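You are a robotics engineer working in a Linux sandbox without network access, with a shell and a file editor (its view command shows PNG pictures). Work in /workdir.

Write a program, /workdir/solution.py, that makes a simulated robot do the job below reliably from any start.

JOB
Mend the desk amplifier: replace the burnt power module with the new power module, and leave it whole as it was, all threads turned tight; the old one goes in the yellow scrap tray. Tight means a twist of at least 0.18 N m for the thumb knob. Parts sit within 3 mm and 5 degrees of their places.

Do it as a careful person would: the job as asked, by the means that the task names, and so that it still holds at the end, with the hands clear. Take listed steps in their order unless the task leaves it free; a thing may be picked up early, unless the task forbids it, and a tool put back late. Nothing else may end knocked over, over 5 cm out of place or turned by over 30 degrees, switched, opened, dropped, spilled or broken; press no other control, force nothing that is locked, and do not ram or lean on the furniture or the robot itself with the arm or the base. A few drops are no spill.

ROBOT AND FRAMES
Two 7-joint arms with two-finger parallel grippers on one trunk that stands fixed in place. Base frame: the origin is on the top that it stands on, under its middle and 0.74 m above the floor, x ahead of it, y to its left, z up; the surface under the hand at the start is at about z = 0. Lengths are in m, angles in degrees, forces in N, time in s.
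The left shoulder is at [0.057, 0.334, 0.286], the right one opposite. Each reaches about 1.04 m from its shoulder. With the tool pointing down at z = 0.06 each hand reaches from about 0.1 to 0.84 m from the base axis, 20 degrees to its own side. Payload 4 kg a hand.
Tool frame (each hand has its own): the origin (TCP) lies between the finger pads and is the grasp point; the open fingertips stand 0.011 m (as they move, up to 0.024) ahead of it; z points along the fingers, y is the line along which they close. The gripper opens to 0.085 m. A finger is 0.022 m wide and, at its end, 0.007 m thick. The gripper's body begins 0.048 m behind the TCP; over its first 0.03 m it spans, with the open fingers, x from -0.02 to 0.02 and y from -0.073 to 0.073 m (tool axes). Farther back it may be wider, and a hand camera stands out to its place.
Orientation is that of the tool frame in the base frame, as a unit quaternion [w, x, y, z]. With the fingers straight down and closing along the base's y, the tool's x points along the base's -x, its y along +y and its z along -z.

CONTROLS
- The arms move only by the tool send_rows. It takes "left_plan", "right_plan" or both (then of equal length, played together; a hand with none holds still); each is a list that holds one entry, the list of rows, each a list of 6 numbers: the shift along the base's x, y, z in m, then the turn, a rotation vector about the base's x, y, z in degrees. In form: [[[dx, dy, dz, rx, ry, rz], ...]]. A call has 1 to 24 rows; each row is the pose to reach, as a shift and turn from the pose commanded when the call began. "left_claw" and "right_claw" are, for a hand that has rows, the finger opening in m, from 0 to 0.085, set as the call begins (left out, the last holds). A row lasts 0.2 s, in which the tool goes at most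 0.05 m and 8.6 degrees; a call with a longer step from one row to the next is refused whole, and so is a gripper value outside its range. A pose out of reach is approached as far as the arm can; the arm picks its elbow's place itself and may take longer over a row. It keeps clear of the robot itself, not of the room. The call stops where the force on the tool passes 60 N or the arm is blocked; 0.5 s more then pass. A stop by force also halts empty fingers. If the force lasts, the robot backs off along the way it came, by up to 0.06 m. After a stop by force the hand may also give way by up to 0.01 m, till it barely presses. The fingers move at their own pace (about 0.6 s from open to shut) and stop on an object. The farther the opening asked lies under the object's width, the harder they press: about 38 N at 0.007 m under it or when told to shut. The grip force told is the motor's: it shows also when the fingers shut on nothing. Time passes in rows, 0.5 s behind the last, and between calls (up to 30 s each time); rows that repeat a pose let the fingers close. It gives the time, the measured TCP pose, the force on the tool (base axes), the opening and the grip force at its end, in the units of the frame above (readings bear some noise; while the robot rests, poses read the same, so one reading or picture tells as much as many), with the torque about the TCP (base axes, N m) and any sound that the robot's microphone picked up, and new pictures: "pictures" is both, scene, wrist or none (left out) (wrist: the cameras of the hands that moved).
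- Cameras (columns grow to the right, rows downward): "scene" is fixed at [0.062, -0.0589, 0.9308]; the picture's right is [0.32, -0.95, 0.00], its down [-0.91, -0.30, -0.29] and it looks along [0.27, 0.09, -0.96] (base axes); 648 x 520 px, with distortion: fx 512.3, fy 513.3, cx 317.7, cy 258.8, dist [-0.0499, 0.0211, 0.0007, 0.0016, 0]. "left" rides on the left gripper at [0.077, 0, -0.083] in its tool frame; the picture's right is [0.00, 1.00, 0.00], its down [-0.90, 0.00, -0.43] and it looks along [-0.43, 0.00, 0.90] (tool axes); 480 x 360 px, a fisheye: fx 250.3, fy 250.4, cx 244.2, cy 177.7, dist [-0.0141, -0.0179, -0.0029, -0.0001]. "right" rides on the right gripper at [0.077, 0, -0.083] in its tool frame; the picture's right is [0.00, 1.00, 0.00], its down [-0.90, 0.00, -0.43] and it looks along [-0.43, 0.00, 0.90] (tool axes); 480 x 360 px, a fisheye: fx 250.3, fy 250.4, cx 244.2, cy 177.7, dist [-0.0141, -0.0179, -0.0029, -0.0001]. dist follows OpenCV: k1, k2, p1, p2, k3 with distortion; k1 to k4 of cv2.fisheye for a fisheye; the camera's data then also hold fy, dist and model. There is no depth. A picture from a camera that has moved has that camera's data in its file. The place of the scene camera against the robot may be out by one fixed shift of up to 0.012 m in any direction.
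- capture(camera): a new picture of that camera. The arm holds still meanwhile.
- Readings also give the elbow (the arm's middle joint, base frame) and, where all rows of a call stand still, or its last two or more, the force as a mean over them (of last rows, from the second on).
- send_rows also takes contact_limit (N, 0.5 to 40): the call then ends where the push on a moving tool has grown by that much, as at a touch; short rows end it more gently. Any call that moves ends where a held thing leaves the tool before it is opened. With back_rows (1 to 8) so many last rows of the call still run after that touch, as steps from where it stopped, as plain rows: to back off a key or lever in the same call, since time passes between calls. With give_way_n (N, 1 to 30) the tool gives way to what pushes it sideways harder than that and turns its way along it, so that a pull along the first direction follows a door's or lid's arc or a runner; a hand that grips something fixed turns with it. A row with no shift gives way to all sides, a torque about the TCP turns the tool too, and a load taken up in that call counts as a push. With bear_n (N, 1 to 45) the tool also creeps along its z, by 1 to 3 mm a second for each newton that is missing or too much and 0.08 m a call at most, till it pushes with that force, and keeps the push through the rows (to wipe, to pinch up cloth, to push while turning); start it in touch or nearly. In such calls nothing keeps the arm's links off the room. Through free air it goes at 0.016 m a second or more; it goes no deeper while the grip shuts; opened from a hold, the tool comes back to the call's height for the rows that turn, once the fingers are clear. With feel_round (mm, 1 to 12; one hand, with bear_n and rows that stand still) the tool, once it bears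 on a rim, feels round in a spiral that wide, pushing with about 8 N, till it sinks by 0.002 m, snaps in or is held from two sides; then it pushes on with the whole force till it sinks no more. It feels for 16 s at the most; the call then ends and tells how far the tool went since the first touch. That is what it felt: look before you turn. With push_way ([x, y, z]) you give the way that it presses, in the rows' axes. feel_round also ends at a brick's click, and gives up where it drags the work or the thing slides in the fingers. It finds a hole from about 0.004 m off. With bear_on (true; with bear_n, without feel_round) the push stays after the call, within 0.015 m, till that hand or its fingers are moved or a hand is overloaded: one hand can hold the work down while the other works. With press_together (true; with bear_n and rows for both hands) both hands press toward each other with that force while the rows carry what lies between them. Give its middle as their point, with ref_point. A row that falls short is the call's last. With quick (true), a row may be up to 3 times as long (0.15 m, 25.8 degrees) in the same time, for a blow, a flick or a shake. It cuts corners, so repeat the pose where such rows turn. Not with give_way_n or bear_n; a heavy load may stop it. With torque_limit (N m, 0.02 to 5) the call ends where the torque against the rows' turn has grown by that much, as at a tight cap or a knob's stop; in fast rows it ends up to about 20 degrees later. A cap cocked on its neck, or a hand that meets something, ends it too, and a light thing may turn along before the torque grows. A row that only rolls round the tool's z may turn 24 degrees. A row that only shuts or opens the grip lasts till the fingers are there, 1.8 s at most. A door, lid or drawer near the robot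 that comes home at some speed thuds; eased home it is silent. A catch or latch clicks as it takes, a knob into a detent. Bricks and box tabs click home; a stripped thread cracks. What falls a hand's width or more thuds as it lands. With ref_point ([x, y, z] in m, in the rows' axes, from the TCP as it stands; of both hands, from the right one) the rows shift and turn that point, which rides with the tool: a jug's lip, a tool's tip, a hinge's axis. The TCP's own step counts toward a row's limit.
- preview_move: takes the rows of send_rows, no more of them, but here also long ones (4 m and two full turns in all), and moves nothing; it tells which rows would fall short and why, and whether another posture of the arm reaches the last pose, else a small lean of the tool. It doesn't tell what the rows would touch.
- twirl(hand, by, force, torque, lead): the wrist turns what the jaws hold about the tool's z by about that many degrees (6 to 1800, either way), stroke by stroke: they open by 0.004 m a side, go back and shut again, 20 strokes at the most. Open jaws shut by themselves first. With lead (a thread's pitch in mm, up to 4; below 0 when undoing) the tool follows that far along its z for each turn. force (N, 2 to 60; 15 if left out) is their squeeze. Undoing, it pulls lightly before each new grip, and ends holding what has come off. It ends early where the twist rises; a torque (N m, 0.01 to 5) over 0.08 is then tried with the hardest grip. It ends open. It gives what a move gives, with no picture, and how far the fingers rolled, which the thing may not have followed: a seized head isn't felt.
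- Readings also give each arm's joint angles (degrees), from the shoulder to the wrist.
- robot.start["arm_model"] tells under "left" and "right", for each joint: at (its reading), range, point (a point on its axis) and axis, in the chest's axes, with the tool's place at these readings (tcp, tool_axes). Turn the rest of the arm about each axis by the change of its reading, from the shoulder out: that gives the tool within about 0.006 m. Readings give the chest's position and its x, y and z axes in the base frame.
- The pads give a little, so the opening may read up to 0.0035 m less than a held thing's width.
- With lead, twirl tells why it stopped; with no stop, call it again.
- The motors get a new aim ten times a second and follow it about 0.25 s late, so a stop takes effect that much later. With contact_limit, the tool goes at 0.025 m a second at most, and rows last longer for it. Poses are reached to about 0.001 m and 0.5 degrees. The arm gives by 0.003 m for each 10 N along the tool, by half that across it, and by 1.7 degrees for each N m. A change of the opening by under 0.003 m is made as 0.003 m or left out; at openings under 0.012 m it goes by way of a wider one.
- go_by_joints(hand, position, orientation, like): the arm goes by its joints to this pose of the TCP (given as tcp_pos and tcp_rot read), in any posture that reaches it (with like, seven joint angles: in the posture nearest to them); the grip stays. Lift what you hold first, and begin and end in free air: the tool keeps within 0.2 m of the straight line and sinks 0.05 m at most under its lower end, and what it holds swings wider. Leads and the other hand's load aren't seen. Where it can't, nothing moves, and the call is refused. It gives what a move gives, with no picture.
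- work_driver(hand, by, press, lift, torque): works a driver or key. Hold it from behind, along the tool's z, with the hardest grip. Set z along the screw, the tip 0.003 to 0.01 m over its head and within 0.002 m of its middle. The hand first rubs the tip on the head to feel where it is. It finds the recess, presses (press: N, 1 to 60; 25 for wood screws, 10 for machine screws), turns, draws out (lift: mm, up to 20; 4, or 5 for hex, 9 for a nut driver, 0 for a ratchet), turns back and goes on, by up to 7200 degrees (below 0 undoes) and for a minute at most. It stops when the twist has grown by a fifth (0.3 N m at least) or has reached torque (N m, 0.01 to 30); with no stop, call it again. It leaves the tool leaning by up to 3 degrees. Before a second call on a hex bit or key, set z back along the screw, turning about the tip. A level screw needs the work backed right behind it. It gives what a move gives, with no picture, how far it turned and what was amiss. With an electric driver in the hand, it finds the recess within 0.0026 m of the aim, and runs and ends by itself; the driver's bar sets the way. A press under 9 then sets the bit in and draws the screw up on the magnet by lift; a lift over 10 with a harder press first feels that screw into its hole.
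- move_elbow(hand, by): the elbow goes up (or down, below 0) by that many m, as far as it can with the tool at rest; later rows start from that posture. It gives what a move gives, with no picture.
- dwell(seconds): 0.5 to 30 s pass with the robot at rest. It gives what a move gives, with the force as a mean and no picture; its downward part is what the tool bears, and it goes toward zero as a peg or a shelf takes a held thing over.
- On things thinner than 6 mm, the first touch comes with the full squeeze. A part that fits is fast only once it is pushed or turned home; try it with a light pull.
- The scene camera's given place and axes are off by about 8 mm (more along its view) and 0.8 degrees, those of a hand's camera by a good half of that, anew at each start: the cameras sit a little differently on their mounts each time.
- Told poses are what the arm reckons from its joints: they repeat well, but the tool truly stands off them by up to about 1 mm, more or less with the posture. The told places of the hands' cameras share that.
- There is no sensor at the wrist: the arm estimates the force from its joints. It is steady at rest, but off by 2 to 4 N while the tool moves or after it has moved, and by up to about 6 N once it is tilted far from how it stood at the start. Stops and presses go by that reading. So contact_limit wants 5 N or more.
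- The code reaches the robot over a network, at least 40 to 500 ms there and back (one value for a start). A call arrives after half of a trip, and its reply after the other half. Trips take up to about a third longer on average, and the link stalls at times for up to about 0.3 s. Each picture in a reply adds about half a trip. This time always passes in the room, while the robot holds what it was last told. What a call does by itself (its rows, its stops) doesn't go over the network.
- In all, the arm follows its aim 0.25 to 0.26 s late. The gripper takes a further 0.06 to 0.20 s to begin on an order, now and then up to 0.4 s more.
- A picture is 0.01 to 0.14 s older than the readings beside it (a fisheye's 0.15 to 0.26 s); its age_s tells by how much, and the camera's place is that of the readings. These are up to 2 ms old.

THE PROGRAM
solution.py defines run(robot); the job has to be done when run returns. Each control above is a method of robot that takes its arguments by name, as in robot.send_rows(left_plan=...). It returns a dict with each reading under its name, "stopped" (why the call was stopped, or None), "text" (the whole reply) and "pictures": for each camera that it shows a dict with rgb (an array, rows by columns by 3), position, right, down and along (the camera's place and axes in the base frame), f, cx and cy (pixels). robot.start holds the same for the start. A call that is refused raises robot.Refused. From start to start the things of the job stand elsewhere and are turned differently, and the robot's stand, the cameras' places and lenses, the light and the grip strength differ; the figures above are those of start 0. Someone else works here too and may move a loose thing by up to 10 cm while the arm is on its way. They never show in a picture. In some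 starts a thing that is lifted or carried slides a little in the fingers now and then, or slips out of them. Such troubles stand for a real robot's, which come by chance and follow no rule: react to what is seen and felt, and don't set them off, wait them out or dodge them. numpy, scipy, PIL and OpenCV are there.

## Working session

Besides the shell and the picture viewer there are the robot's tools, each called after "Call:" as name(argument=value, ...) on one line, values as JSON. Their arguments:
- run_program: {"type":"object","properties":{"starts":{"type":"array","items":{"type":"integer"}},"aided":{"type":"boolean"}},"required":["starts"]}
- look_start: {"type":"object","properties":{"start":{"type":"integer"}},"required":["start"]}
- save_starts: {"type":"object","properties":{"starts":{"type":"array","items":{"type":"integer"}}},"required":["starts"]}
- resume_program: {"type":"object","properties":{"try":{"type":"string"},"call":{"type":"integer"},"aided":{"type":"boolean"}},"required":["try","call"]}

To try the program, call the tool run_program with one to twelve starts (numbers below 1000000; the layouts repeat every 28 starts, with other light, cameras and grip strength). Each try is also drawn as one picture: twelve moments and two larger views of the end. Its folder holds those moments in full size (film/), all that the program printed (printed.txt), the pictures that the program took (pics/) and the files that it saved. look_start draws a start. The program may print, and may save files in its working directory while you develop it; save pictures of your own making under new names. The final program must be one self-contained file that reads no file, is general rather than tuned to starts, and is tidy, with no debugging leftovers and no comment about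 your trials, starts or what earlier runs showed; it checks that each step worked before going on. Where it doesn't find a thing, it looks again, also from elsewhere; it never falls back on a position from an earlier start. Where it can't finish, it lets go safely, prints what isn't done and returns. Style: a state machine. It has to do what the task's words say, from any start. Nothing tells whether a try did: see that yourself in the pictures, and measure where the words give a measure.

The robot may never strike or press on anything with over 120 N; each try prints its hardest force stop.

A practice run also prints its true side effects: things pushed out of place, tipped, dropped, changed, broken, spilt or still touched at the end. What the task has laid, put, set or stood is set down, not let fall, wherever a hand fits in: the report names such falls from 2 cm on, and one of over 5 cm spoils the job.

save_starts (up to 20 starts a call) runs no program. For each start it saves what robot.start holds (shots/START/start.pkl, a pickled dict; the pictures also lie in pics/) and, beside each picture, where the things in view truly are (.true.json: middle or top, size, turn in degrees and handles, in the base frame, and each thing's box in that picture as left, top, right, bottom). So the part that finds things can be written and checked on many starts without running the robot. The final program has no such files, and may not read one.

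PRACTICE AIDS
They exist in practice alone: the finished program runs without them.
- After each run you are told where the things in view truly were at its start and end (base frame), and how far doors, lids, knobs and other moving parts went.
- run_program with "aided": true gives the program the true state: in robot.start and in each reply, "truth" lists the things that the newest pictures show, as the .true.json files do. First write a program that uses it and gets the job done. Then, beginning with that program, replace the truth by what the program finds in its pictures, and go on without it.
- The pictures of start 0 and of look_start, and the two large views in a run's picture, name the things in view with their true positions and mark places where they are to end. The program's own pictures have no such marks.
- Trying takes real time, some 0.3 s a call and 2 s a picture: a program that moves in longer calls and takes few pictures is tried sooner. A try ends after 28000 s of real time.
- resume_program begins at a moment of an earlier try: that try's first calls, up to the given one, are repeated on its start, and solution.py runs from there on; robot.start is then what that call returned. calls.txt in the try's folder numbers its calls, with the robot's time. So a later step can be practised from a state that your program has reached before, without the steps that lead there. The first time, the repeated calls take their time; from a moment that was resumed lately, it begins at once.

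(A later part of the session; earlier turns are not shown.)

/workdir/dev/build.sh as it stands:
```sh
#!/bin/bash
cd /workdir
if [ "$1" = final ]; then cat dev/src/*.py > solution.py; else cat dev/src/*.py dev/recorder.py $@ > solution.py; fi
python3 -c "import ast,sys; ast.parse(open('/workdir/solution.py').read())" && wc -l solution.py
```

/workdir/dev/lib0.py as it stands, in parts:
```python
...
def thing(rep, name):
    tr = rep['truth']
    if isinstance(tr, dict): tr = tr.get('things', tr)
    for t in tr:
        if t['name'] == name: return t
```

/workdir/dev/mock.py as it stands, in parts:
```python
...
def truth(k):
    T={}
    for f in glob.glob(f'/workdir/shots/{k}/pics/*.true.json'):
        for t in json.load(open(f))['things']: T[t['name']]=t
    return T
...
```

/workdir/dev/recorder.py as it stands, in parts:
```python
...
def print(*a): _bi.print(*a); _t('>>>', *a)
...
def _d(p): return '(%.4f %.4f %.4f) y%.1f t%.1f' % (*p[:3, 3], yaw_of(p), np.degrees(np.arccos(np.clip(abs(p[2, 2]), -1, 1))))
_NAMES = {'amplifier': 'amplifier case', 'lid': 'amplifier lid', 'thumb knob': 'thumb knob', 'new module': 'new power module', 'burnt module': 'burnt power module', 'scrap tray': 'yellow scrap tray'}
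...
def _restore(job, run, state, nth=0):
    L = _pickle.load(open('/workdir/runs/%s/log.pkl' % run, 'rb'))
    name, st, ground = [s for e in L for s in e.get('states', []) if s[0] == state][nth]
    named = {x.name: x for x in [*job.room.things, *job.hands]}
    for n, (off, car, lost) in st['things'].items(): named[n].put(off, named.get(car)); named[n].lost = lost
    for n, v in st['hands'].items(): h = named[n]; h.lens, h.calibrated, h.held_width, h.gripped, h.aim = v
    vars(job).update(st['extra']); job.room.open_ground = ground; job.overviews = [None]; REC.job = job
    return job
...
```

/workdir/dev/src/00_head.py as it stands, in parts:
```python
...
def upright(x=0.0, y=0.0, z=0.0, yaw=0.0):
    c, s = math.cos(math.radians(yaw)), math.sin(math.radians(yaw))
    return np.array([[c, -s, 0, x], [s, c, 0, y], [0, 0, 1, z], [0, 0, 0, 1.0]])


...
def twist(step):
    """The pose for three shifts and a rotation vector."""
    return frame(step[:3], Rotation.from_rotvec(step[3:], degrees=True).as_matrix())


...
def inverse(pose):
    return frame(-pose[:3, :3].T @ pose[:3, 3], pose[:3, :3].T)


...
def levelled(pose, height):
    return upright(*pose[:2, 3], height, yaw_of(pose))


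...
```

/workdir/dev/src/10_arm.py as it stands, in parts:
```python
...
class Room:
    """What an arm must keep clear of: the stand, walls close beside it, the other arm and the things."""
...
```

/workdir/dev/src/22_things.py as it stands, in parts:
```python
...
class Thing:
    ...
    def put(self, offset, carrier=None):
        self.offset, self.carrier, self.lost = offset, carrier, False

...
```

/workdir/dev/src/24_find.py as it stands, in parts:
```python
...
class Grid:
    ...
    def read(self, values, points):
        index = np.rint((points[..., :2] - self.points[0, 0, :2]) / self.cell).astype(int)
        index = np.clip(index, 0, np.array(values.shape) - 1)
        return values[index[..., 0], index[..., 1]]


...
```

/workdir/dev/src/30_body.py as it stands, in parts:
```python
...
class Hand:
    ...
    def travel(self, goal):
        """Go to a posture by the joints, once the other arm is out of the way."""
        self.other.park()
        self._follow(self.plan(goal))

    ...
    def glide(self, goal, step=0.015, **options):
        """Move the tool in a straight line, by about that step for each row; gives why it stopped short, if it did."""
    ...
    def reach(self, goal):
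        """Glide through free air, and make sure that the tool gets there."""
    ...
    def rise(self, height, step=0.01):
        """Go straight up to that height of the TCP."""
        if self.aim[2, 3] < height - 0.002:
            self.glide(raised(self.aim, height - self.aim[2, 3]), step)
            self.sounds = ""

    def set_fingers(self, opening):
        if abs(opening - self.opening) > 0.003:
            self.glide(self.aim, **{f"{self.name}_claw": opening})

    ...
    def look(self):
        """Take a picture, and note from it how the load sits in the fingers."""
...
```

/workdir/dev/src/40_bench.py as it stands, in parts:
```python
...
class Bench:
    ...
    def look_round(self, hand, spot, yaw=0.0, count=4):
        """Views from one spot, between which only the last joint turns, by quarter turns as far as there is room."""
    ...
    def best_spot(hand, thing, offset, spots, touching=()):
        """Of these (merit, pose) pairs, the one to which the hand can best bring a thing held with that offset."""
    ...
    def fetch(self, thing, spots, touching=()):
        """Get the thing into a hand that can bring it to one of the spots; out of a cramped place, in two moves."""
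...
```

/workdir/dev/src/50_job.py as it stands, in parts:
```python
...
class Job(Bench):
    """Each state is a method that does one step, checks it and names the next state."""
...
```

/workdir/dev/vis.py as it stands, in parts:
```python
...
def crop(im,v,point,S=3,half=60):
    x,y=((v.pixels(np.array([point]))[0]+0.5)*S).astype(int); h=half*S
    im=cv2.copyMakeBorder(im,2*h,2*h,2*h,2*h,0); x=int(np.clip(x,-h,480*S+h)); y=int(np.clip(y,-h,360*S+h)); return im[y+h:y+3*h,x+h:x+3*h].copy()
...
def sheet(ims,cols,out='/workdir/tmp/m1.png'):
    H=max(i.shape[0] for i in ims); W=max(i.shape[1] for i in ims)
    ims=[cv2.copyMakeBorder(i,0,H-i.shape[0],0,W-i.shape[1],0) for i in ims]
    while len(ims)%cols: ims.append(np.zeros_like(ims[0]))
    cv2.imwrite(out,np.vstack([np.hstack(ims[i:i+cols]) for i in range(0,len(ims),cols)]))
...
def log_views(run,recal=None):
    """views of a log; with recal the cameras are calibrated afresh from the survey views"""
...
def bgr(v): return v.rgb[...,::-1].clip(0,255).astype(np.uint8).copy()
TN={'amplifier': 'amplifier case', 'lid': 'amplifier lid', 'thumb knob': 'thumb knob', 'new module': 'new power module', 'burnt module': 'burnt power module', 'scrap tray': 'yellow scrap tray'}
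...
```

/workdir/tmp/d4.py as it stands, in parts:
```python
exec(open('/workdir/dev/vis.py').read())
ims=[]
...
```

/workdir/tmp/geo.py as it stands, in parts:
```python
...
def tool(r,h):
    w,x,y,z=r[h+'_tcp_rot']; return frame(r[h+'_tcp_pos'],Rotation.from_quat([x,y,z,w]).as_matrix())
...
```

```bash
cd /workdir && cat dev/src/50_job.py; cat dev/recorder.py
```

```text
# ---------------------------------------------------------------- the job

class State(Enum):
    SURVEY = "find the amplifier, the new module and the scrap tray"
    KNOB_OFF = "unscrew the thumb knob"
    LID_OFF = "take the lid off"
    OLD_OUT = "put the burnt module into the scrap tray"
    NEW_IN = "plug the new module in"
    LID_ON = "put the lid back on"
    KNOB_ON = "set the thumb knob on its stud"
    TIGHTEN = "turn the thumb knob tight"
    CLEAR = "draw the hands clear"
    DONE = "done"


class Job(Bench):
    """Each state is a method that does one step, checks it and names the next state."""

    TRIES = 12
    TIGHT = 0.30            # N m as the wrist estimates it; safely above the 0.18 N m that are asked for

    def __init__(self, robot):
        super().__init__(robot)
        self.tries = dict.fromkeys(State, 0)
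        self.closed_pose = None     # the closed case looks alike end for end; this is the way round first assumed
        self.thread, self.done_up = 0.0, 0.0        # degrees that the knob took to come off, and has gone back on

    def run(self, state=State.SURVEY):
        trouble = None
        while state is not State.DONE:
            self.tries[state] += 1
            if self.tries[state] > self.TRIES:
                return self.give_up(state)
            try:
                if trouble is not None:
                    self.recover(trouble)
                state, trouble = getattr(self, state.name.lower())(), None
            except Trouble as error:
                trouble = error
                print(f"While trying to {state.value}: {trouble}.")
        print("The amplifier is mended.")

    def recover(self, trouble):
        """Draw back, empty the hands unless a thing has merely moved, and find again what is lost."""
        self.draw_back()
        if not isinstance(trouble, Moved):
            self.failed_holds.append(self.last_hold)
            for hand in self.hands:
                if hand.load is not None:
                    self.put_aside(hand)
        for thing in self.room.things:
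            if thing.lost and self.overviews:
                self.search(thing)

    def draw_back(self):
        for hand in self.hands:
            hand.rise(0.13 if hand.load is None else hand.pose[2, 3] + hand.load.lift())

    def give_up(self, state):
        """Say what is left, set down what is held, on a free spot or else right below, and draw back."""
        states = list(State)
        print("Not done: " + "; ".join(left.value for left in states[states.index(state):-2]) + ".")
        for hand in self.hands:
            for way_out in (self.put_aside, self.lay_down):
                if hand.load is not None:
                    self.attempt(self.draw_back)
                    self.attempt(way_out, hand)
        self.attempt(self.draw_back)
        self.attempt(self.clear)

    @staticmethod
    def attempt(action, *arguments):
        try:
            action(*arguments)
        except Trouble as trouble:
            print(f"While letting go: {trouble}.")

    @staticmethod
    def lay_down(hand):
        hand.lower(raised(hand.aim, -0.01 - hand.load.pose[2, 3]), 8)
        hand.let_go(hand.load.pose)

    # The states

    def survey(self):
        for hand in self.hands:
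            hand.park()
        lookout = self.LOOKOUTS[(self.tries[State.SURVEY] - 1) % len(self.LOOKOUTS)]
        for number, hand in enumerate(self.hands):
            if not hand.calibrated:
                views = self.look_round(hand, lookout, yaw=45 * number)
                if not self.notice(self.case, views):
                    raise Trouble("the amplifier was not seen")
                self.overviews += views
                for thing in (self.tray, self.new):
                    self.notice(thing, self.overviews)
                self.map_ground()
                self.calibrate(hand, views)
        for thing in (self.tray, self.new):
            if not self.notice(thing, self.overviews):
                self.search(thing)
        self.map_ground()
        return State.KNOB_OFF

    def knob_off(self):
        if self.knob.carrier is self.case:
            self.unscrew(KNOB_SEAT)
        if isinstance(self.knob.carrier, Hand):
            self.put_aside(self.knob.carrier)
        return State.LID_OFF

    def lid_off(self):
        if self.lid.carrier is self.case:
            self.closed_pose = self.case.pose
        if self.lid.carrier is not None:
            self.put_aside(self.fetch(self.lid, self.free_spots(self.lid)))
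        view = self.look_at(self.case)
        ways = [self.case.pose @ upright(yaw=half) for half in (0, 180)]
        shares = [share_tinted(view, placed(way, WINDINGS), YELLOW) for way in ways]
        if abs(shares[0] - shares[1]) < 0.25:
            raise Trouble("the transformer, which tells the ends of the case apart, was not seen")
        self.case.put(ways[np.argmax(shares)])
        return State.OLD_OUT

    def old_out(self):
        hand = self.fetch(self.old, self.tray_spots(), [self.tray])
        _, pose, stance = self.best_spot(hand, self.old, self.old.offset, self.tray_spots(), [self.tray])
        if pose is None:
            raise Trouble(f"the {hand.name} hand cannot reach the tray")
        spot = inverse(self.tray.pose) @ pose
        hand.travel(stance.posture)
        self.home_in(hand, self.tray, lambda: self.tray.pose @ spot @ inverse(self.old.offset),
                     [(0, self.old.lift(pose)), (0, 0.06)])
        self.set_down(hand, self.tray.pose @ spot, self.tray)
        return State.NEW_IN

    def new_in(self):
        hand = self.fit_in(self.new, MODULE_FITTING, [MODULE_SEAT])
        for force in (18, 28):
            if "snap" not in hand.sounds:
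                hand.lower(raised(hand.aim, -0.012), force, 0.0005)
        if "snap" not in hand.sounds:
            raise Trouble("the new module did not snap home")
        self.release(hand, MODULE_SEAT)
        return State.LID_ON

    def lid_on(self):
        seat = LID_SEAT @ upright(yaw=180 * (turned_apart(self.case.pose, self.closed_pose) > 90))
        self.release(self.fit_in(self.lid, LID_FITTING, [seat]), seat)
        return State.KNOB_ON

    def knob_on(self):
        seats = [THREAD_START @ upright(yaw=yaw) for yaw in range(0, 360, 45)]
        self.release(self.fit_in(self.knob, KNOB_FITTING, seats), THREAD_START)
        self.done_up = 0.0
        return State.TIGHTEN

    def tighten(self):
        """The knob is home once it has run down about as far as it ran up, and the twist has risen there."""
        hand = self.straddle_knob(self.knob.offset, 1)
        rolled, tight = hand.twirl("torque asked", self.thread + 360, by=900, force=20, lead=1.0, torque=self.TIGHT)
        self.done_up += rolled
        self.knob.put(raised(THREAD_START, max(-0.001 * self.done_up / 360, -0.0055)), self.case)
        self.release_knob(hand)
        if tight and self.done_up > 0.75 * self.thread:
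            return State.CLEAR
        if not tight and self.done_up < self.thread + 360:
            raise Trouble("the turning stopped before the knob was tight")
        print("The thumb knob did not run down its thread as it should; it comes off again.")
        self.unscrew(self.knob.offset)
        return State.KNOB_ON

    def clear(self):
        for hand in self.hands:
            hand.park()
        return State.DONE

    # Helpers of the states

    def release(self, hand, seat):
        """Leave the load on this seat on the amplifier, and see that it is there."""
        thing = hand.load
        hand.let_go(seat, self.case)
        hand.rise(0.135)
        self.confirm(hand, thing, 0.003)

    def release_knob(self, hand):
        hand.set_fingers(self.knob.grips[0].opening)
        hand.rise(0.135)
        self.track(hand, self.case)

    def unscrew(self, seat):
        """Turn the knob, which sits at that height, off its stud and lift it away."""
        hand, grip = self.straddle_knob(seat, -1), self.knob.grips[0]
        rolled, off = hand.twirl("come off", 4500, by=-1800, force=25, lead=-1.0)
        self.thread = max(self.thread, rolled)
        if not off:
            self.release_knob(hand)
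            raise Trouble("the thumb knob did not come off")
        hand.take(self.knob, grip, hand.pose @ inverse(grip.pose))
        self.lift_out(hand)

    def straddle_knob(self, seat, way):
        """Bring open fingers round the knob, which sits at that height on its stud; gives the hand."""
        grip = self.knob.grips[0]
        stances = {hand: hand.twirl_stance(self.case.pose @ seat @ grip.pose, LAST_LOOK, way,
                                           touching=[self.case], opening=grip.opening) for hand in self.hands}
        able = [hand for hand in self.hands if stances[hand].usable]
        if not able:
            raise Trouble("no arm has room to turn the thumb knob")
        hand = max(able, key=lambda hand: stances[hand].merit - hand.effort(stances[hand]))
        hand.set_fingers(grip.opening)
        hand.travel(stances[hand].posture)
        yaw = yaw_of(hand.aim)

        def goal():
            return upright(*(self.case.pose @ seat)[:3, 3], yaw) @ grip.pose

        self.home_in(hand, self.case, goal, [(0, LAST_LOOK)])
        self.come_down(hand, goal(), self.knob)
        return hand


def run(robot):
    Job(robot).run()

# ---- dev-only recorder
import pickle as _pickle, time as _time, traceback as _tb, builtins as _bi
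_TRACE = open('trace.txt', 'w')
def _t(*a): _bi.print(*a, file=_TRACE, flush=True)
def print(*a): _bi.print(*a); _t('>>>', *a)
class _Rec:
    def __init__(s, robot):
        s._r = robot; s.Refused = robot.Refused; s.start = robot.start; s.log = []; s.tag = ''; s.truth = {}; s.t0 = _time.time(); s.clock = 0
        if 'arm_model' not in s.start:
            s.start = dict(s.start); s.start['arm_model'] = _pickle.load(open('/workdir/shots/0/start.pkl', 'rb'))['arm_model']
        s._note('start', {}, s.start)
    def _note(s, name, kw, rep):
        d = {k: v for k, v in rep.items() if k != 'pictures'}
        d['pictures'] = {c: {**{k: v for k, v in p.items() if k != 'rgb'}, 'png': cv2.imencode('.png', np.ascontiguousarray(p['rgb']))[1]} for c, p in (rep.get('pictures') or {}).items()}
        for t in rep.get('truth') or []: s.truth[t['name']] = t
        if 'clock' in rep: s.clock = rep['clock']
        s.log.append(dict(call=name, kw=kw, rep=d, tag=s.tag, real=_time.time() - s.t0))
        if (rep.get('stopped') and ('contact_limit' not in kw or 'as much as was asked' not in rep['stopped'])) or 'leant' in rep.get('text', '') or rep.get('heard'):
            _t('   [%d %.0fs %s]' % (len(s.log) - 1, s.clock, name), rep.get('heard') or '', (rep.get('stopped') or '')[:110])
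    def __getattr__(s, name):
        f = getattr(s._r, name)
        def call(**kw):
            try: rep = f(**kw)
            except s.Refused as e:
                _t('   REFUSED', name, e); s.log.append(dict(call=name, kw=kw, rep={'refused': str(e), 'pictures': {}}, tag=s.tag, real=_time.time() - s.t0)); raise
            s._note(name, kw, rep); return rep
        return call
    def save(s):
        _pickle.dump(s.log, open('log.pkl', 'wb')); _t('calls', len(s.log), 'clock', s.clock, 'real %.0f' % (_time.time() - s.t0))
_run = run
def run(robot):
    global REC
    REC = _Rec(robot)
    try: _run(REC)
    except Exception: print(_tb.format_exc())
    finally: REC.save()
# ---- dev-only tracing
def _d(p): return '(%.4f %.4f %.4f) y%.1f t%.1f' % (*p[:3, 3], yaw_of(p), np.degrees(np.arccos(np.clip(abs(p[2, 2]), -1, 1))))
_NAMES = {'amplifier': 'amplifier case', 'lid': 'amplifier lid', 'thumb knob': 'thumb knob', 'new module': 'new power module', 'burnt module': 'burnt power module', 'scrap tray': 'yellow scrap tray'}
def _err(thing, pose):
    t = REC.truth.get(_NAMES[thing.name])
    if not t: return ''
    e = placed(upright(yaw=-yaw_of(pose)), pose[:3, 3] - [*t['centre'][:2], t['foot_top_z'][0]]) * 1e3
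    return 'err(%.1f %.1f %.1f) %.0f tilt %s' % (*e, wrapped(yaw_of(pose) - t['yaw'], thing.period or 1), t.get('tilt'))
def _p(*a): _t('[%d %.0fs]' % (len(REC.log) - 1, REC.clock), *a)
def _snapshot(job):
    return dict(things={t.name: (t.offset.copy(), getattr(t.carrier, 'name', None), t.lost) for t in job.room.things},
                hands={h.name: (h.lens, h.calibrated, h.held_width, h.gripped, h.aim) for h in job.hands},
                extra={k: v for k, v in vars(job).items() if isinstance(v, (int, float, bool, np.ndarray))})
def _restore(job, run, state, nth=0):
    L = _pickle.load(open('/workdir/runs/%s/log.pkl' % run, 'rb'))
    name, st, ground = [s for e in L for s in e.get('states', []) if s[0] == state][nth]
    named = {x.name: x for x in [*job.room.things, *job.hands]}
    for n, (off, car, lost) in st['things'].items(): named[n].put(off, named.get(car)); named[n].lost = lost
    for n, v in st['hands'].items(): h = named[n]; h.lens, h.calibrated, h.held_width, h.gripped, h.aim = v
    vars(job).update(st['extra']); job.room.open_ground = ground; job.overviews = [None]; REC.job = job
    return job
def _wrap(cls, name, before=None, after=None):
    f = getattr(cls, name)
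    def g(*a, **k):
        if before: before(*a, **k)
        r = f(*a, **k)
        if after: after(r, *a, **k)
        return r
    setattr(cls, name, g)
for _s in State:
    if _s is not State.DONE:
        def _b(job, _s=_s):
            REC.tag = _s.name; _p('=====', _s.name); REC.job = job
            REC.log[-1].setdefault('states', []).append((_s.name, _snapshot(job), job.room.open_ground))
        _wrap(Job, _s.name.lower(), _b)
_LAST = {}
_few = fit_near
def fit_near(thing, view, *a, **k):
    r = _few(thing, view, *a, **k); _LAST.setdefault('first', r[1]); _LAST['last'] = r; return r
_fl = fit_load
def fit_load(view, thing, gripped):
    o, s = _fl(view, thing, gripped)
    d = inverse(PADS) @ o @ inverse(gripped) @ PADS
    _p('  load', thing.name, 's%.2f' % s, 'slid', (d[:3, 3] * 1e3).round(1), Rotation.from_matrix(d[:3, :3]).as_rotvec(degrees=True).round(1), _err(thing, view.tool @ o))
    return o, s
_fle = fit_lens
def fit_lens(*a):
    r = _fle(*a); _LAST['lens'] = r[1]; return r
def _note_look(r, hand):
    job = getattr(REC, 'job', None)
    if job: REC.log[-1]['job'] = _snapshot(job)
_wrap(Hand, 'look', None, _note_look)
_wrap(Bench, 'track', lambda *a: _LAST.clear(), lambda r, b, h, t, *a: _p('  track', h.name[0], 'z%.3f' % h.pose[2, 3], b.face_of(t).name, 's%.2f' % _LAST.get('first', -1), _d(b.face_of(t).pose), _err(b.face_of(t), b.face_of(t).pose)))
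_wrap(Bench, 'confirm', None, lambda r, b, h, t, tol: b.face_of(t) is not t and _p('  confirm', t.name, 's%.2f' % _LAST['last'][1], 'off %.1f' % (1e3 * apart(_LAST['last'][0], t.pose)), _err(t, t.pose)))
_wrap(Bench, 'calibrate', None, lambda r, b, h, v: _p('  lens', h.name, 's%.2f' % _LAST['lens'], (h.lens[:3, 3] * 1e3).round(1), _err(b.lid, b.lid.pose)))
_wrap(Bench, 'pick', lambda b, t, h, g, s: _p('  pick', t.name, h.name, _d(t.pose), _err(t, t.pose), 'grip', _d(g.pose), 'gap %.3f' % s.gap))
_wrap(Bench, 'set_down', lambda b, h, p, c=None: _p('  set_down', h.load.name, _d(p)))
_wrap(Bench, 'search', lambda b, t: _p('  search', t.name, REC.truth.get(_NAMES[t.name])), lambda r, b, t: _p('  found', t.name, _d(t.pose), _err(t, t.pose)))
_wrap(Hand, 'lower', None, lambda r, h, g, f, *a: r and _p('  contact', f, 'z %.4f' % h.pose[2, 3], 'load z %.4f' % h.load.pose[2, 3] if h.load else '', h.reading('force')))
_wrap(Hand, 'twirl', None, lambda r, h, *a, **k: _p('  twirl', h.name, r, 'z %.4f' % h.pose[2, 3], h.posture))
```

Call:
resume_program(try="022_start29", call=55, aided=true)

```text
start 29: the program ran to its end; ended at 409 s after 50 calls; force stops 0; side effects: none; picture: runs/023_start29/film.png
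truly, at the start (base frame, m): amplifier case middle [0.222, -0.041, 0.04], turned -159.0 degrees; amplifier lid middle [0.222, -0.041, 0.055], turned -159.0 degrees; new power module middle [0.235, -0.315, 0.018], turned -95.0 degrees; thumb knob middle [0.222, -0.042, 0.075], turned -159.0 degrees; scrap tray top [0.25, 0.195, 0.004], turned -90.0 degrees; leaflet middle [0.463, -0.091, 0.133], turned -86.0 degrees; lid middle [0.42, 0.47, 0.23], turned -70.0 degrees; yellow scrap tray middle [0.25, 0.195, 0.012], turned -90.0 degrees
truly, at the end (base frame, m): amplifier case middle [0.222, -0.041, 0.04], turned -159.0 degrees; amplifier lid middle [0.222, -0.042, 0.055], turned -159.0 degrees; new power module middle [0.235, -0.315, 0.018], turned -95.0 degrees; thumb knob middle [0.255, -0.193, 0.014], turned -26.0 degrees; scrap tray top [0.25, 0.195, 0.004], turned -90.0 degrees; leaflet middle [0.463, -0.091, 0.133], turned -86.0 degrees; yellow scrap tray middle [0.25, 0.195, 0.012], turned -90.0 degrees
thumb knob from (0.0000 0.1400 0.1600) y0.0 t0.0 -> (0.0110 0.1358 0.0000) y-135.5 t0.0 tilt 0 [0.0, 0.014] call 25
thumb knob from (0.0000 -0.1300 0.1200) y0.0 t0.0 -> (-0.0247 -0.1533 -0.0060) y-47.5 t0.0 tilt 90 [-0.006, 0.034] call 50
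```

```bash
cd /workdir && cat dev/vis.py dev/sub.py; ls runs | tail -20
```

```text
# dev helpers: load sources and logged views
import pickle,glob,os,sys
def load_src(*names):
    fs=sorted(glob.glob('/workdir/dev/src/*.py'))
    return ''.join(open(f).read() for f in fs if not names or os.path.basename(f)[:2] in names)
exec(load_src('00','10','20','22','24'))
np.set_printoptions(precision=4,suppress=True,linewidth=200)
class Stub:
    def __init__(s,name): s.name=name; s.lens=None; s.load=None; s.calibrated=False
def tpose(v,name,z=0):
    t=v.truth[TN.get(name,name)]; return upright(t['centre'][0],t['centre'][1],z,t['yaw'])
def desc(p): return '(%.4f %.4f %.4f) yaw %.2f tilt %.2f'%(*p[:3,3],yaw_of(p),tilt_of(p))
def draw(v,thing,pose,S=3,reach=2.5,im=None):
    if im is None: im=cv2.resize(bgr(v),None,fx=S,fy=S,interpolation=cv2.INTER_CUBIC)
    m=match_edges(v,thing,thing.edges,pose,reach); r=m.misses(pose)
    c=lambda a:tuple(int(round(x)) for x in (a+0.5)*S-0.5)
    for p in v.pixels(placed(pose,thing.edges[:,:3])): cv2.circle(im,c(p),0,(255,0,255),-1)
    for p,q,e in zip(v.pixels(placed(pose,m.points)),m.spots,r):
        cv2.circle(im,c(p),1,(0,255,0) if abs(e)<0.9 else (0,0,255),-1)
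        if abs(e)>=0.9: cv2.line(im,c(p),c(q),(0,255,255),1)
    return im
def crop(im,v,point,S=3,half=60):
    x,y=((v.pixels(np.array([point]))[0]+0.5)*S).astype(int); h=half*S
    im=cv2.copyMakeBorder(im,2*h,2*h,2*h,2*h,0); x=int(np.clip(x,-h,480*S+h)); y=int(np.clip(y,-h,360*S+h)); return im[y+h:y+3*h,x+h:x+3*h].copy()
def ortho(v,pose,z,hx,hy,res=0.0002,grid=0.01,gain=1):
    xs=np.arange(-hx,hx,res); ys=np.arange(hy,-hy,-res); X,Y=np.meshgrid(xs,ys)
    P=placed(pose,np.stack([X,Y,0*X+z],-1).reshape(-1,3))
    im=(v.colours(v.pixels(P).reshape(*X.shape,2))[...,::-1]*gain).clip(0,255).astype(np.uint8).copy()
    for g in np.arange(-0.2,0.2001,grid):
        for h in np.arange(-0.2,0.2001,grid):
            cv2.circle(im,(int(round((g+hx)/res)),int(round((hy-h)/res))),2 if abs(g)<1e-6 or abs(h)<1e-6 else 1,(0,255,255),-1)
    return im
def sheet(ims,cols,out='/workdir/tmp/m1.png'):
    H=max(i.shape[0] for i in ims); W=max(i.shape[1] for i in ims)
    ims=[cv2.copyMakeBorder(i,0,H-i.shape[0],0,W-i.shape[1],0) for i in ims]
    while len(ims)%cols: ims.append(np.zeros_like(ims[0]))
    cv2.imwrite(out,np.vstack([np.hstack(ims[i:i+cols]) for i in range(0,len(ims),cols)]))
def all_things(): return {t.name:t for t in (make_case(),make_lid(),make_knob(),make_tray(),make_module('burnt module',NOT_DARK_RED),make_module('new module',NOT_RED))}
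def tool_of(r,h):
    w,x,y,z=r[h+'_tcp_rot']; return frame(r[h+'_tcp_pos'],Rotation.from_quat([x,y,z,w]).as_matrix())
def log_views(run,recal=None):
    """views of a log; with recal the cameras are calibrated afresh from the survey views"""
    L=pickle.load(open(f'/workdir/runs/{run}/log.pkl','rb')); out=[]; cur=None; truth={}; told={}
    if recal is None: recal=int(run[:3])<=20
    for i,e in enumerate(L):
        r=e['rep']
        if 'left_tcp_pos' in r: cur=r
        truth={**truth,**{t['name']:t for t in r.get('truth') or []}}
        if e['call']=='capture' and e['kw']['camera'] in HANDS and e.get('job'):
            h=e['kw']['camera']; st=Stub(h); st.pose=tool_of(cur,h); st.opening=cur[h+'_gripper_width']
            p=dict(r['pictures'][h]); p['rgb']=cv2.imdecode(p['png'],1)
            told.setdefault(h,inverse(st.pose)@frame(p['position'],Rotation.from_matrix(np.column_stack([p[k] for k in ('right','down','along')])).as_matrix()))
            job=e['job']; st.lens,st.calibrated=job['hands'][h][:2]; T=all_things()
            st.gripped=job['hands'][h][3] if len(job['hands'][h])>3 else None
            for n,(off,car,lost) in job['things'].items():
                T[n].put(off,st if car in HANDS else T.get(car))
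                if car==h: st.load=T[n]
            v=View(p,st); v.things=T; v.job=job; v.tag=e['tag']; v.truth=truth; v.op=st.opening; v.call=i; v.run=run; v.told=told[h]; out.append(v)
    if recal:
        lid=make_lid()
        for h in HANDS:
            V=[v for v in out if v.hand.name==h]; S=[v for v in V if v.tag=='SURVEY']
            hi=[v for v in S if v.tool[2,3]>0.2][-4:]; lo=[v for v in S if v.tool[2,3]<0.2][-3:]; g=tpose(lo[0],'lid',0.042); m=told[h]
            for stations in ([(g,hi)],[(g,hi),(g,lo)],[(g,hi),(g,lo)]):
                for v in V: v.hand.lens=m
                m,s=fit_lens(lid,stations)
            for v in V: v.hand.lens=m; v.hand.calibrated=True; v.cal=s
    return out
def bgr(v): return v.rgb[...,::-1].clip(0,255).astype(np.uint8).copy()
TN={'amplifier': 'amplifier case', 'lid': 'amplifier lid', 'thumb knob': 'thumb knob', 'new module': 'new power module', 'burnt module': 'burnt power module', 'scrap tray': 'yellow scrap tray'}
def d6(m): return np.r_[m[:3,3]*1e3,Rotation.from_matrix(m[:3,:3]).as_rotvec(degrees=True)]
R20=['020_start%d'%k for k in (1,3,5,6,8,9,10,11,12,14,16,21)]
def sub(f,a,b,n=1):
    f='/workdir/dev/'+f if f.endswith('.py') and not f[0].isdigit() else [p for p in __import__('glob').glob('/workdir/dev/src/%s*.py'%f)][0]
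    s=open(f).read(); assert s.count(a)>=1,(f,a); open(f,'w').write(s.replace(a,b) if n==0 else s.replace(a,b,n))
020_start21
020_start3
020_start5
020_start6
020_start8
020_start9
021_start5
022_start11
022_start16
022_start21
022_start28
022_start29
022_start30
022_start31
022_start32
022_start33
022_start34
022_start35
022_start9
023_start29
```

```bash
cd /workdir && cat runs/023_start29/trace.txt | tail -30 && cat > tmp/v1.py <<'E'
import sys
exec(open('/workdir/dev/vis.py').read())
run=sys.argv[1]
V=[v for v in log_views(run) if v.tag.startswith('FALL')]
ims=[]
for v in V:
    n=v.tag[5:]; t=v.truth[TN[n]]
    im=cv2.resize(bgr(v),None,fx=3,fy=3,interpolation=cv2.INTER_CUBIC)
    half=40 if 'knob' in n else 60 if 'module' in n else 120
    c=crop(im,v,t['centre'],half=half); c=cv2.resize(c,(360,360),interpolation=cv2.INTER_AREA)
    cv2.putText(c,'%d t%s'%(v.call,t['tilt']),(5,20),0,0.6,(0,255,255),1); ims.append(c)
print(V[-1].truth[TN[V[-1].tag[5:]]])
a=int(sys.argv[2]) if len(sys.argv)>2 else 0
sheet(ims[a:a+16],4)
E
python3 tmp/v1.py 023_start29
```

```text
[0 321s]   pick thumb knob right (0.3075 -0.1795 0.0000) y-0.0 t0.0 err(-0.5 0.5 0.0) -0 tilt 0 grip (0.0000 0.0000 0.0245) y-0.0 t0.0 gap 0.014
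[4 324s]   track r z0.120 thumb knob s1.00 (0.3079 -0.1796 0.0000) y-0.0 t0.0 err(-0.1 0.4 0.0) -0 tilt 0
[6 326s]   track r z0.054 thumb knob s1.00 (0.3079 -0.1802 0.0000) y-0.0 t0.0 err(-0.1 -0.2 0.0) -0 tilt 0
[12 335s]   load thumb knob s0.94 slid [ 0.   0.  -0.4] [ 0.  -0.3  0. ] err(0.8 0.2 -0.0) -0 tilt 0
   [16 343s send_rows] thud 
[25 363s]   pick thumb knob right (0.1820 0.0890 0.0000) y-114.0 t0.0 err(0.0 0.0 0.0) -0 tilt 0 grip (0.0000 0.0000 0.0245) y-135.0 t0.0 gap 0.014
[29 368s]   track r z0.119 thumb knob s1.00 (0.1814 0.0895 0.0000) y-114.0 t0.0 err(-0.2 -0.7 0.0) -0 tilt 0
[31 369s]   track r z0.054 thumb knob s0.86 (0.1813 0.0902 0.0000) y-114.0 t0.0 err(-0.8 -1.1 0.0) -0 tilt 0
[37 379s]   load thumb knob s0.94 slid [ 0.1  0.  -0.4] [ 0.  -0.2  0. ] err(-0.4 -1.1 0.5) 0 tilt 1
   [40 386s send_rows] thud 
calls 51 clock 408.7 real 134
{'name': 'thumb knob', 'centre': [0.255, -0.193, 0.014], 'size': [0.028, 0.028, 0.014], 'yaw': -26.0, 'tilt': 90, 'foot_top_z': [-0.006, 0.034]}
```

View /workdir/tmp/m1.png

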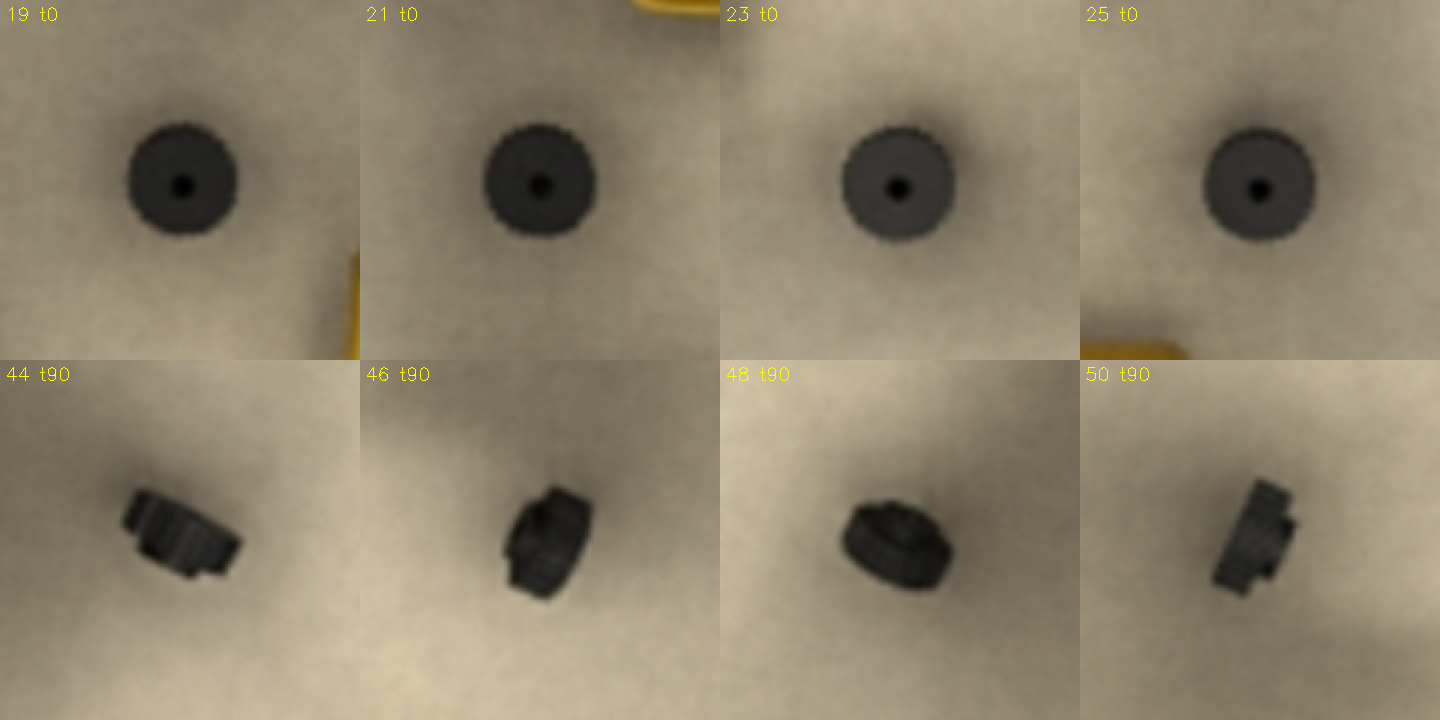

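```bash
cd /workdir && cat > tmp/drop.py <<'E'

def _truth(thing):
    t = REC.truth[_NAMES[thing.name]]; return t, upright(*t['centre'][:2], t['foot_top_z'][0], t['yaw'])
def _drop(job, thing, rel, base, move=(0, 0), tilt=(0, 0), views=4):
    """take the thing, hold it at base @ rel, open the fingers a little (moving), look round"""
    Room.standing0 = getattr(Room, 'standing0', Room.standing)
    if thing.carrier is None and thing.pose[2, 3] > 0.002: Room.standing = lambda s, but=(): []
    pose = base @ rel @ twist([0, 0, 0, *tilt, 0])
    spots = [(0.0, pose @ upright(yaw=y)) for y in ((0, 180) if thing.period else range(0, 360, 90))]
    try:
        hand = job.fetch(thing, spots, job.room.things)
        _, pose, stance = job.best_spot(hand, thing, thing.offset, spots, job.room.things)
    finally: Room.standing = Room.standing0
    hand.travel(stance.posture); hand.reach(upright(*(-0.5 * np.array(move))) @ pose @ inverse(thing.offset))
    thing.put(levelled(pose, 0)); thing.lost = True
    hand.glide(upright(*move) @ hand.aim, max(np.hypot(*move) / 4, 0.001), **{hand.name + '_claw': hand.held_width + 0.004})
    hand.glide(hand.aim); hand.set_fingers(0.07); hand.rise(0.17)
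    REC.tag = 'FALL:' + thing.name
    hand.look()
    t, p = _truth(thing)
    if views and (t['tilt'] > 2 or p[2, 3] > 0.002): job.look_round(hand, (*pose[:2, 3], 0.2), count=views)
    REC.tag = ''
    t, p = _truth(thing); r = inverse(base) @ p
    _bi.print(thing.name, 'from', _d(inverse(base) @ pose), move, '->', _d(r), 'tilt', t['tilt'], t['foot_top_z'], 'call', len(REC.log) - 1)
    if t['tilt'] < 4:
        thing.put(p); return True
def _try(*a, **k):
    try: return _drop(*a, **k)
    except Trouble as e: _bi.print('trouble', e)
E
cat > tmp/x1.py <<'E'
def _run(robot):
    j = _restore(Job(robot), '022_start29', 'LID_OFF'); c = j.case.pose; U = upright
    for rel, mv in ((U(0.0, 0.14, 0.095), (0, 0)), (U(0.0, 0.14, 0.095), (0.06, 0)), (U(0.0, 0.14, 0.095), (0, 0.06)), (U(0.0005, 0, 0.095), (0, 0)), (U(0.003, 0, 0.095), (0, 0)), (U(0.0, 0.03, 0.095), (0, 0.02)), (U(0.05, 0.0, 0.095), (0.02, 0)), (U(0.028, 0.02, 0.095), (0, 0)), (U(0.075, 0.0, 0.095), (0, 0))):
        if not _try(j, j.knob, rel, c, mv): break
    for rel, mv in ((U(0.0, -0.2, 0.095), (0, 0)), (U(0.0, -0.2, 0.095), (0.06, 0)), (U(0.0, -0.2, 0.095), (0, 0.06)), (U(0.0, -0.2, 0.13), (0.06, 0.06))):
        if not _try(j, j.new, rel, U(0.23, -0.05, 0, 0) @ U(0, 0, 0), mv): break
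E
dev/build.sh tmp/drop.py tmp/x1.py
```

```text
1729 solution.py
```

Call:
resume_program(try="022_start29", call=55, aided=true)

```text
start 29: the program ran to its end; ended at 415 s after 60 calls; force stops 0; side effects: none; picture: runs/024_start29/film.png
truly, at the start (base frame, m): amplifier case middle [0.222, -0.041, 0.04], turned -159.0 degrees; amplifier lid middle [0.222, -0.041, 0.055], turned -159.0 degrees; new power module middle [0.235, -0.315, 0.018], turned -95.0 degrees; thumb knob middle [0.222, -0.042, 0.075], turned -159.0 degrees; scrap tray top [0.25, 0.195, 0.004], turned -90.0 degrees; leaflet middle [0.463, -0.091, 0.133], turned -86.0 degrees; lid middle [0.42, 0.47, 0.23], turned -70.0 degrees; yellow scrap tray middle [0.25, 0.195, 0.012], turned -90.0 degrees
truly, at the end (base frame, m): amplifier case middle [0.222, -0.041, 0.04], turned -159.0 degrees; amplifier lid middle [0.222, -0.042, 0.055], turned -159.0 degrees; new power module middle [0.238, -0.316, 0.018], turned -78.0 degrees; thumb knob middle [0.155, 0.106, 0.007], turned -175.0 degrees; leaflet middle [0.463, -0.091, 0.133], turned -86.0 degrees
thumb knob from (-0.0000 0.1400 0.0950) y0.0 t0.0 (0, 0) -> (-0.0000 0.1488 0.0000) y-135.5 t0.0 tilt 0 [0.0, 0.014] call 20
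thumb knob from (-0.0000 0.1400 0.0950) y180.0 t0.0 (0.06, 0) -> (-0.0079 0.1615 0.0000) y163.5 t0.0 tilt 180 [0.0, 0.014] call 47
trouble the new module slipped out of the fingers
```

```bash
cd /workdir && tail -12 runs/024_start29/trace.txt; python3 tmp/v1.py 024_start29; python3 dev/slides.py 022 | tail -40
```

```text
[6 326s]   track r z0.054 thumb knob s1.00 (0.3082 -0.1798 0.0000) y-0.0 t0.0 err(0.2 0.2 0.0) -0 tilt 0
[12 336s]   load thumb knob s0.88 slid [ 0.1  0.  -0.1] [ 0.  -0.4  0. ] err(0.6 0.4 0.4) -0 tilt 1
   [16 342s send_rows] thud 
[20 346s]   pick thumb knob right (0.1670 0.0970 0.0000) y-114.0 t0.0 err(0.0 0.0 0.0) -0 tilt 0 grip (0.0000 0.0000 0.0245) y180.0 t0.0 gap 0.015
[24 351s]   track r z0.119 thumb knob s0.92 (0.1664 0.0973 0.0000) y-114.0 t0.0 err(-0.1 -0.7 0.0) -0 tilt 0
[26 353s]   track r z0.055 thumb knob s0.88 (0.1667 0.0984 0.0000) y-114.0 t0.0 err(-1.1 -0.9 0.0) -0 tilt 0
[32 363s]   load thumb knob s0.83 slid [0.1 0.  0.5] [-0. -1. -0.] err(-1.1 -1.1 0.2) 0 tilt 2
[47 391s]   pick new module left (0.2361 -0.3153 0.0000) y-95.4 t0.0 err(0.2 1.1 0.0) -0 tilt 0 grip (0.0000 -0.0040 0.0460) y180.0 t0.0 gap 0.031
[54 406s]   track l z0.141 new module s1.00 (0.2349 -0.3159 0.0000) y-95.2 t0.0 err(0.9 -0.0 0.0) -0 tilt 0
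[56 408s]   track l z0.076 new module s0.87 (0.2352 -0.3153 0.0000) y-95.2 t0.0 err(0.2 0.2 0.0) -0 tilt 0
   [60 415s send_rows]  stopped in row 11 (left hand): the held thing left the tool; the commanded pose is now the measured one
calls 61 clock 415.1 real 144
{'name': 'thumb knob', 'centre': [0.155, 0.106, 0.007], 'size': [0.028, 0.028, 0.014], 'yaw': -175.0, 'tilt': 180, 'foot_top_z': [0.0, 0.014]}
022_start11
    110(108) NEW_IN send_rows: MOVED new power module [ 0.23  -0.137  0.018]->[ 0.151 -0.097  0.018] yaw 130.0->142.0
022_start16
    97(95) OLD_OUT send_rows: SLIDE burnt power module d[ 0.2 -0.5  0.1] yaw 0 tilt 0->4 w0.0259 z0.115
    122(120) NEW_IN go_by_joints: SLIDE new power module d[ 0.8 -1.2  5.3] yaw 1 tilt 0->0 w0.0259 z0.141
022_start21
    119(117) NEW_IN send_rows: MOVED new power module [-0.002  0.095  0.018]->[0.062 0.1   0.018] yaw 103.0->95.0
    121(119) NEW_IN send_rows: MOVED new power module [0.062 0.1   0.018]->[0.086 0.101 0.018] yaw 95.0->95.0
    160(158) LID_ON send_rows: SLIDE amplifier lid d[0.2 0.1 5.8] yaw -0 tilt 0->0 w0.0520 z0.152
022_start28
022_start29
    68(66) LID_OFF go_by_joints: SLIDE amplifier lid d[-0.1 -0.6  3.1] yaw 0 tilt 0->0 w0.0519 z0.152
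    144(142) LID_ON go_by_joints: SLIDE amplifier lid d[-0.1 -0.3  3.4] yaw -0 tilt 0->0 w0.0519 z0.151
022_start30
022_start31
022_start32
    94(92) OLD_OUT go_by_joints: SLIDE burnt power module d[-0.   0.2  5.4] yaw -0 tilt 0->3 w0.0259 z0.140
    120(119) NEW_IN send_rows: SLIDE new power module d[0.4 0.8 4.6] yaw 0 tilt 0->1 w0.0259 z0.065
022_start33
022_start34
    51(49) KNOB_OFF go_by_joints: SLIDE thumb knob d[-0.1 -0.9  0.1] yaw 8 tilt 1->1 w0.0268 z0.160
    71(69) LID_OFF go_by_joints: SLIDE amplifier lid d[ 0.4 -0.   6.6] yaw 0 tilt 0->0 w0.0520 z0.152
    73 LID_OFF send_rows: SLIP None tcp [0.2603, -0.1443, 0.0486] [0.3846, -0.3172, 0.7585]
    126(125) NEW_IN send_rows: SLIDE new power module d[-0.5  0.1  7.1] yaw 0 tilt 0->1 w0.0260 z0.066
022_start35
    47(45) KNOB_OFF go_by_joints: SLIDE thumb knob d[-0.2  0.3 -2.8] yaw 3 tilt 1->1 w0.0268 z0.184
    119 NEW_IN go_by_joints: SLIP thud tcp [0.3848, 0.3172, 0.7586] [0.2484, 0.2573, 0.1643]
    167(165) LID_ON send_rows: SLIDE amplifier lid d[-0.2  0.3  5.6] yaw -0 tilt 0->0 w0.0519 z0.151
022_start9
    125(123) NEW_IN go_by_joints: SLIDE new power module d[-0.3  0.6  0.5] yaw -1 tilt 0->14 w0.0300 z0.208
    126(125) NEW_IN go_by_joints: SLIDE new power module d[ 0.1 -0.2  0.1] yaw 0 tilt 14->2 w0.0300 z0.142
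```

View /workdir/tmp/m1.png

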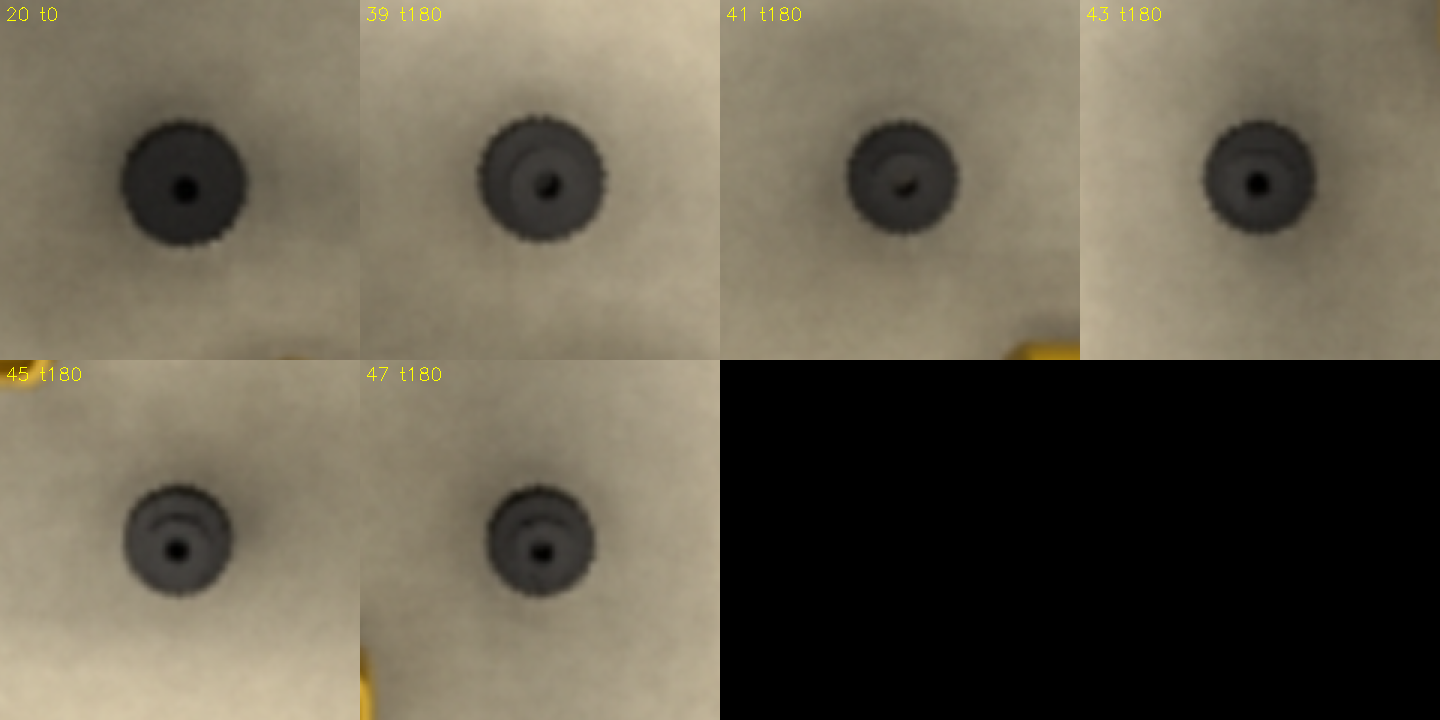

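```bash
cd /workdir && python3 dev/slides.py 020 | grep -i "knob\|SLIP" | head -20; cat > tmp/x1.py <<'E'
def _run(robot):
    j = _restore(Job(robot), '022_start33', 'OLD_OUT'); c = j.case.pose; U = upright
    n = j.new.pose
    for rel, mv in ((U(0.0, 0, 0.095), (0, 0)), (U(0.0, 0, 0.095), (0.06, 0)), (U(0.0, 0, 0.095), (0, 0.06)), (U(0.0, 0, 0.13), (-0.06, -0.06)), (U(0.0, 0, 0.13), (0.08, 0)), (U(0.0, 0, 0.13), (0, -0.08))):
        if not _try(j, j.new, rel, n, mv, views=4): break
    for rel, mv in ((U(0.04, 0.0, 0.06), (0, 0)), (U(0.041, 0.001, 0.095), (0, 0)), (U(0.04, 0.02, 0.095), (0, 0.02))):
        if not _try(j, j.old, rel, c, mv): break
E
dev/build.sh tmp/drop.py tmp/x1.py
```

```text
    127 NEW_IN go_by_joints: SLIP thud tcp [0.1056, -0.2243, 0.1479] [0.3853, -0.3176, 0.7589]
    260(258) KNOB_ON go_by_joints: SLIDE thumb knob d[ 0.4  0.3 -0.4] yaw 5 tilt 1->1 w0.0271 z0.128
    198 LID_ON send_rows: SLIP None tcp [0.3851, 0.3178, 0.7586] [0.2136, -0.0463, 0.0916]
    55(54) KNOB_OFF send_rows: SLIDE thumb knob d[ 0.8  0.1 -0.1] yaw -11 tilt 2->2 w0.0272 z0.027
    51(50) KNOB_OFF go_by_joints: SLIDE thumb knob d[-2.7 -0.7  1.2] yaw -0 tilt 1->1 w0.0279 z0.161
    52(51) KNOB_OFF go_by_joints: SLIDE thumb knob d[ 2.7  0.7 -0.3] yaw -0 tilt 1->1 w0.0279 z0.120
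1730 solution.py
```

Call:
resume_program(try="022_start33", call=79, aided=true)

```text
start 33: the program ran to its end; ended at 551 s after 108 calls; force stops 0; side effects: amp module burnt was dropped, not set down; picture: runs/025_start33/film.png
truly, at the start (base frame, m): amplifier case middle [0.19, 0.019, 0.04], turned -104.0 degrees; amplifier lid middle [0.19, 0.019, 0.055], turned -104.0 degrees; new power module middle [0.219, -0.153, 0.018], turned -98.0 degrees; thumb knob middle [0.19, 0.019, 0.075], turned -104.0 degrees; scrap tray top [0.25, 0.195, 0.004], turned -90.0 degrees; lid middle [0.42, 0.47, 0.23], turned -70.0 degrees; water bottle middle [0.42, 0.47, 0.127], turned -70.0 degrees; leaflet middle [0.468, -0.036, 0.133], turned -75.0 degrees; mug middle [0.28, 0.48, 0.068], turned -120.0 degrees; parts bin middle [0.62, 0.5, 0.083], turned -90.0 degrees; yellow scrap tray middle [0.25, 0.195, 0.012], turned -90.0 degrees; yellow mini breadboard middle [0.685, 0.53, 0.028], turned -78.0 degrees
truly, at the end (base frame, m): amplifier case middle [0.19, 0.019, 0.04], turned -104.0 degrees; amplifier lid middle [0.283, -0.264, 0.013], turned 31.0 degrees; new power module middle [0.142, -0.125, 0.019], turned 97.0 degrees; thumb knob middle [0.308, -0.035, 0.007], turned 45.0 degrees; burnt power module middle [0.209, -0.003, 0.03], turned 73.0 degrees; scrap tray top [0.25, 0.195, 0.004], turned -90.0 degrees; leaflet middle [0.468, -0.036, 0.133], turned -75.0 degrees; yellow scrap tray middle [0.25, 0.195, 0.012], turned -90.0 degrees
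new module from (0.0000 0.0000 0.0950) y-0.0 t0.0 (0, 0) -> (-0.0179 -0.0808 -0.0060) y-165.4 t0.0 tilt 103 [-0.006, 0.043] call 27
burnt module from (0.0400 0.0000 0.0600) y0.0 t0.0 (0, 0) -> (0.0255 -0.0020 0.0070) y6.3 t0.0 tilt 0 [0.007, 0.042] call 54
burnt module from (0.0410 0.0010 0.0950) y0.0 t0.0 (0, 0) -> (0.0390 0.0014 0.0080) y1.3 t0.0 tilt 0 [0.008, 0.043] call 81
burnt module from (0.0400 0.0200 0.0950) y0.0 t0.0 (0, 0.02) -> (0.0159 0.0234 -0.0010) y177.3 t0.0 tilt 110 [-0.001, 0.061] call 108
```

```bash
cd /workdir && python3 - <<'E'
s=open('tmp/v1.py').read()
s=s.replace("V=[v for v in log_views(run) if v.tag.startswith('FALL')]","V=[v for v in log_views(run) if v.tag.startswith('FALL') and v.tool[2,3]>0.19]")
open('tmp/v1.py','w').write(s)
E
python3 tmp/v1.py 025_start33; grep -n "thud\|send_rows\]" runs/025_start33/trace.txt
```

```text
{'name': 'burnt power module', 'centre': [0.209, -0.003, 0.03], 'size': [0.042, 0.054, 0.035], 'yaw': 73.0, 'tilt': 110, 'foot_top_z': [-0.001, 0.061]}
5:   [15 400s send_rows] thud 
9:   [37 438s send_rows] pop 
```

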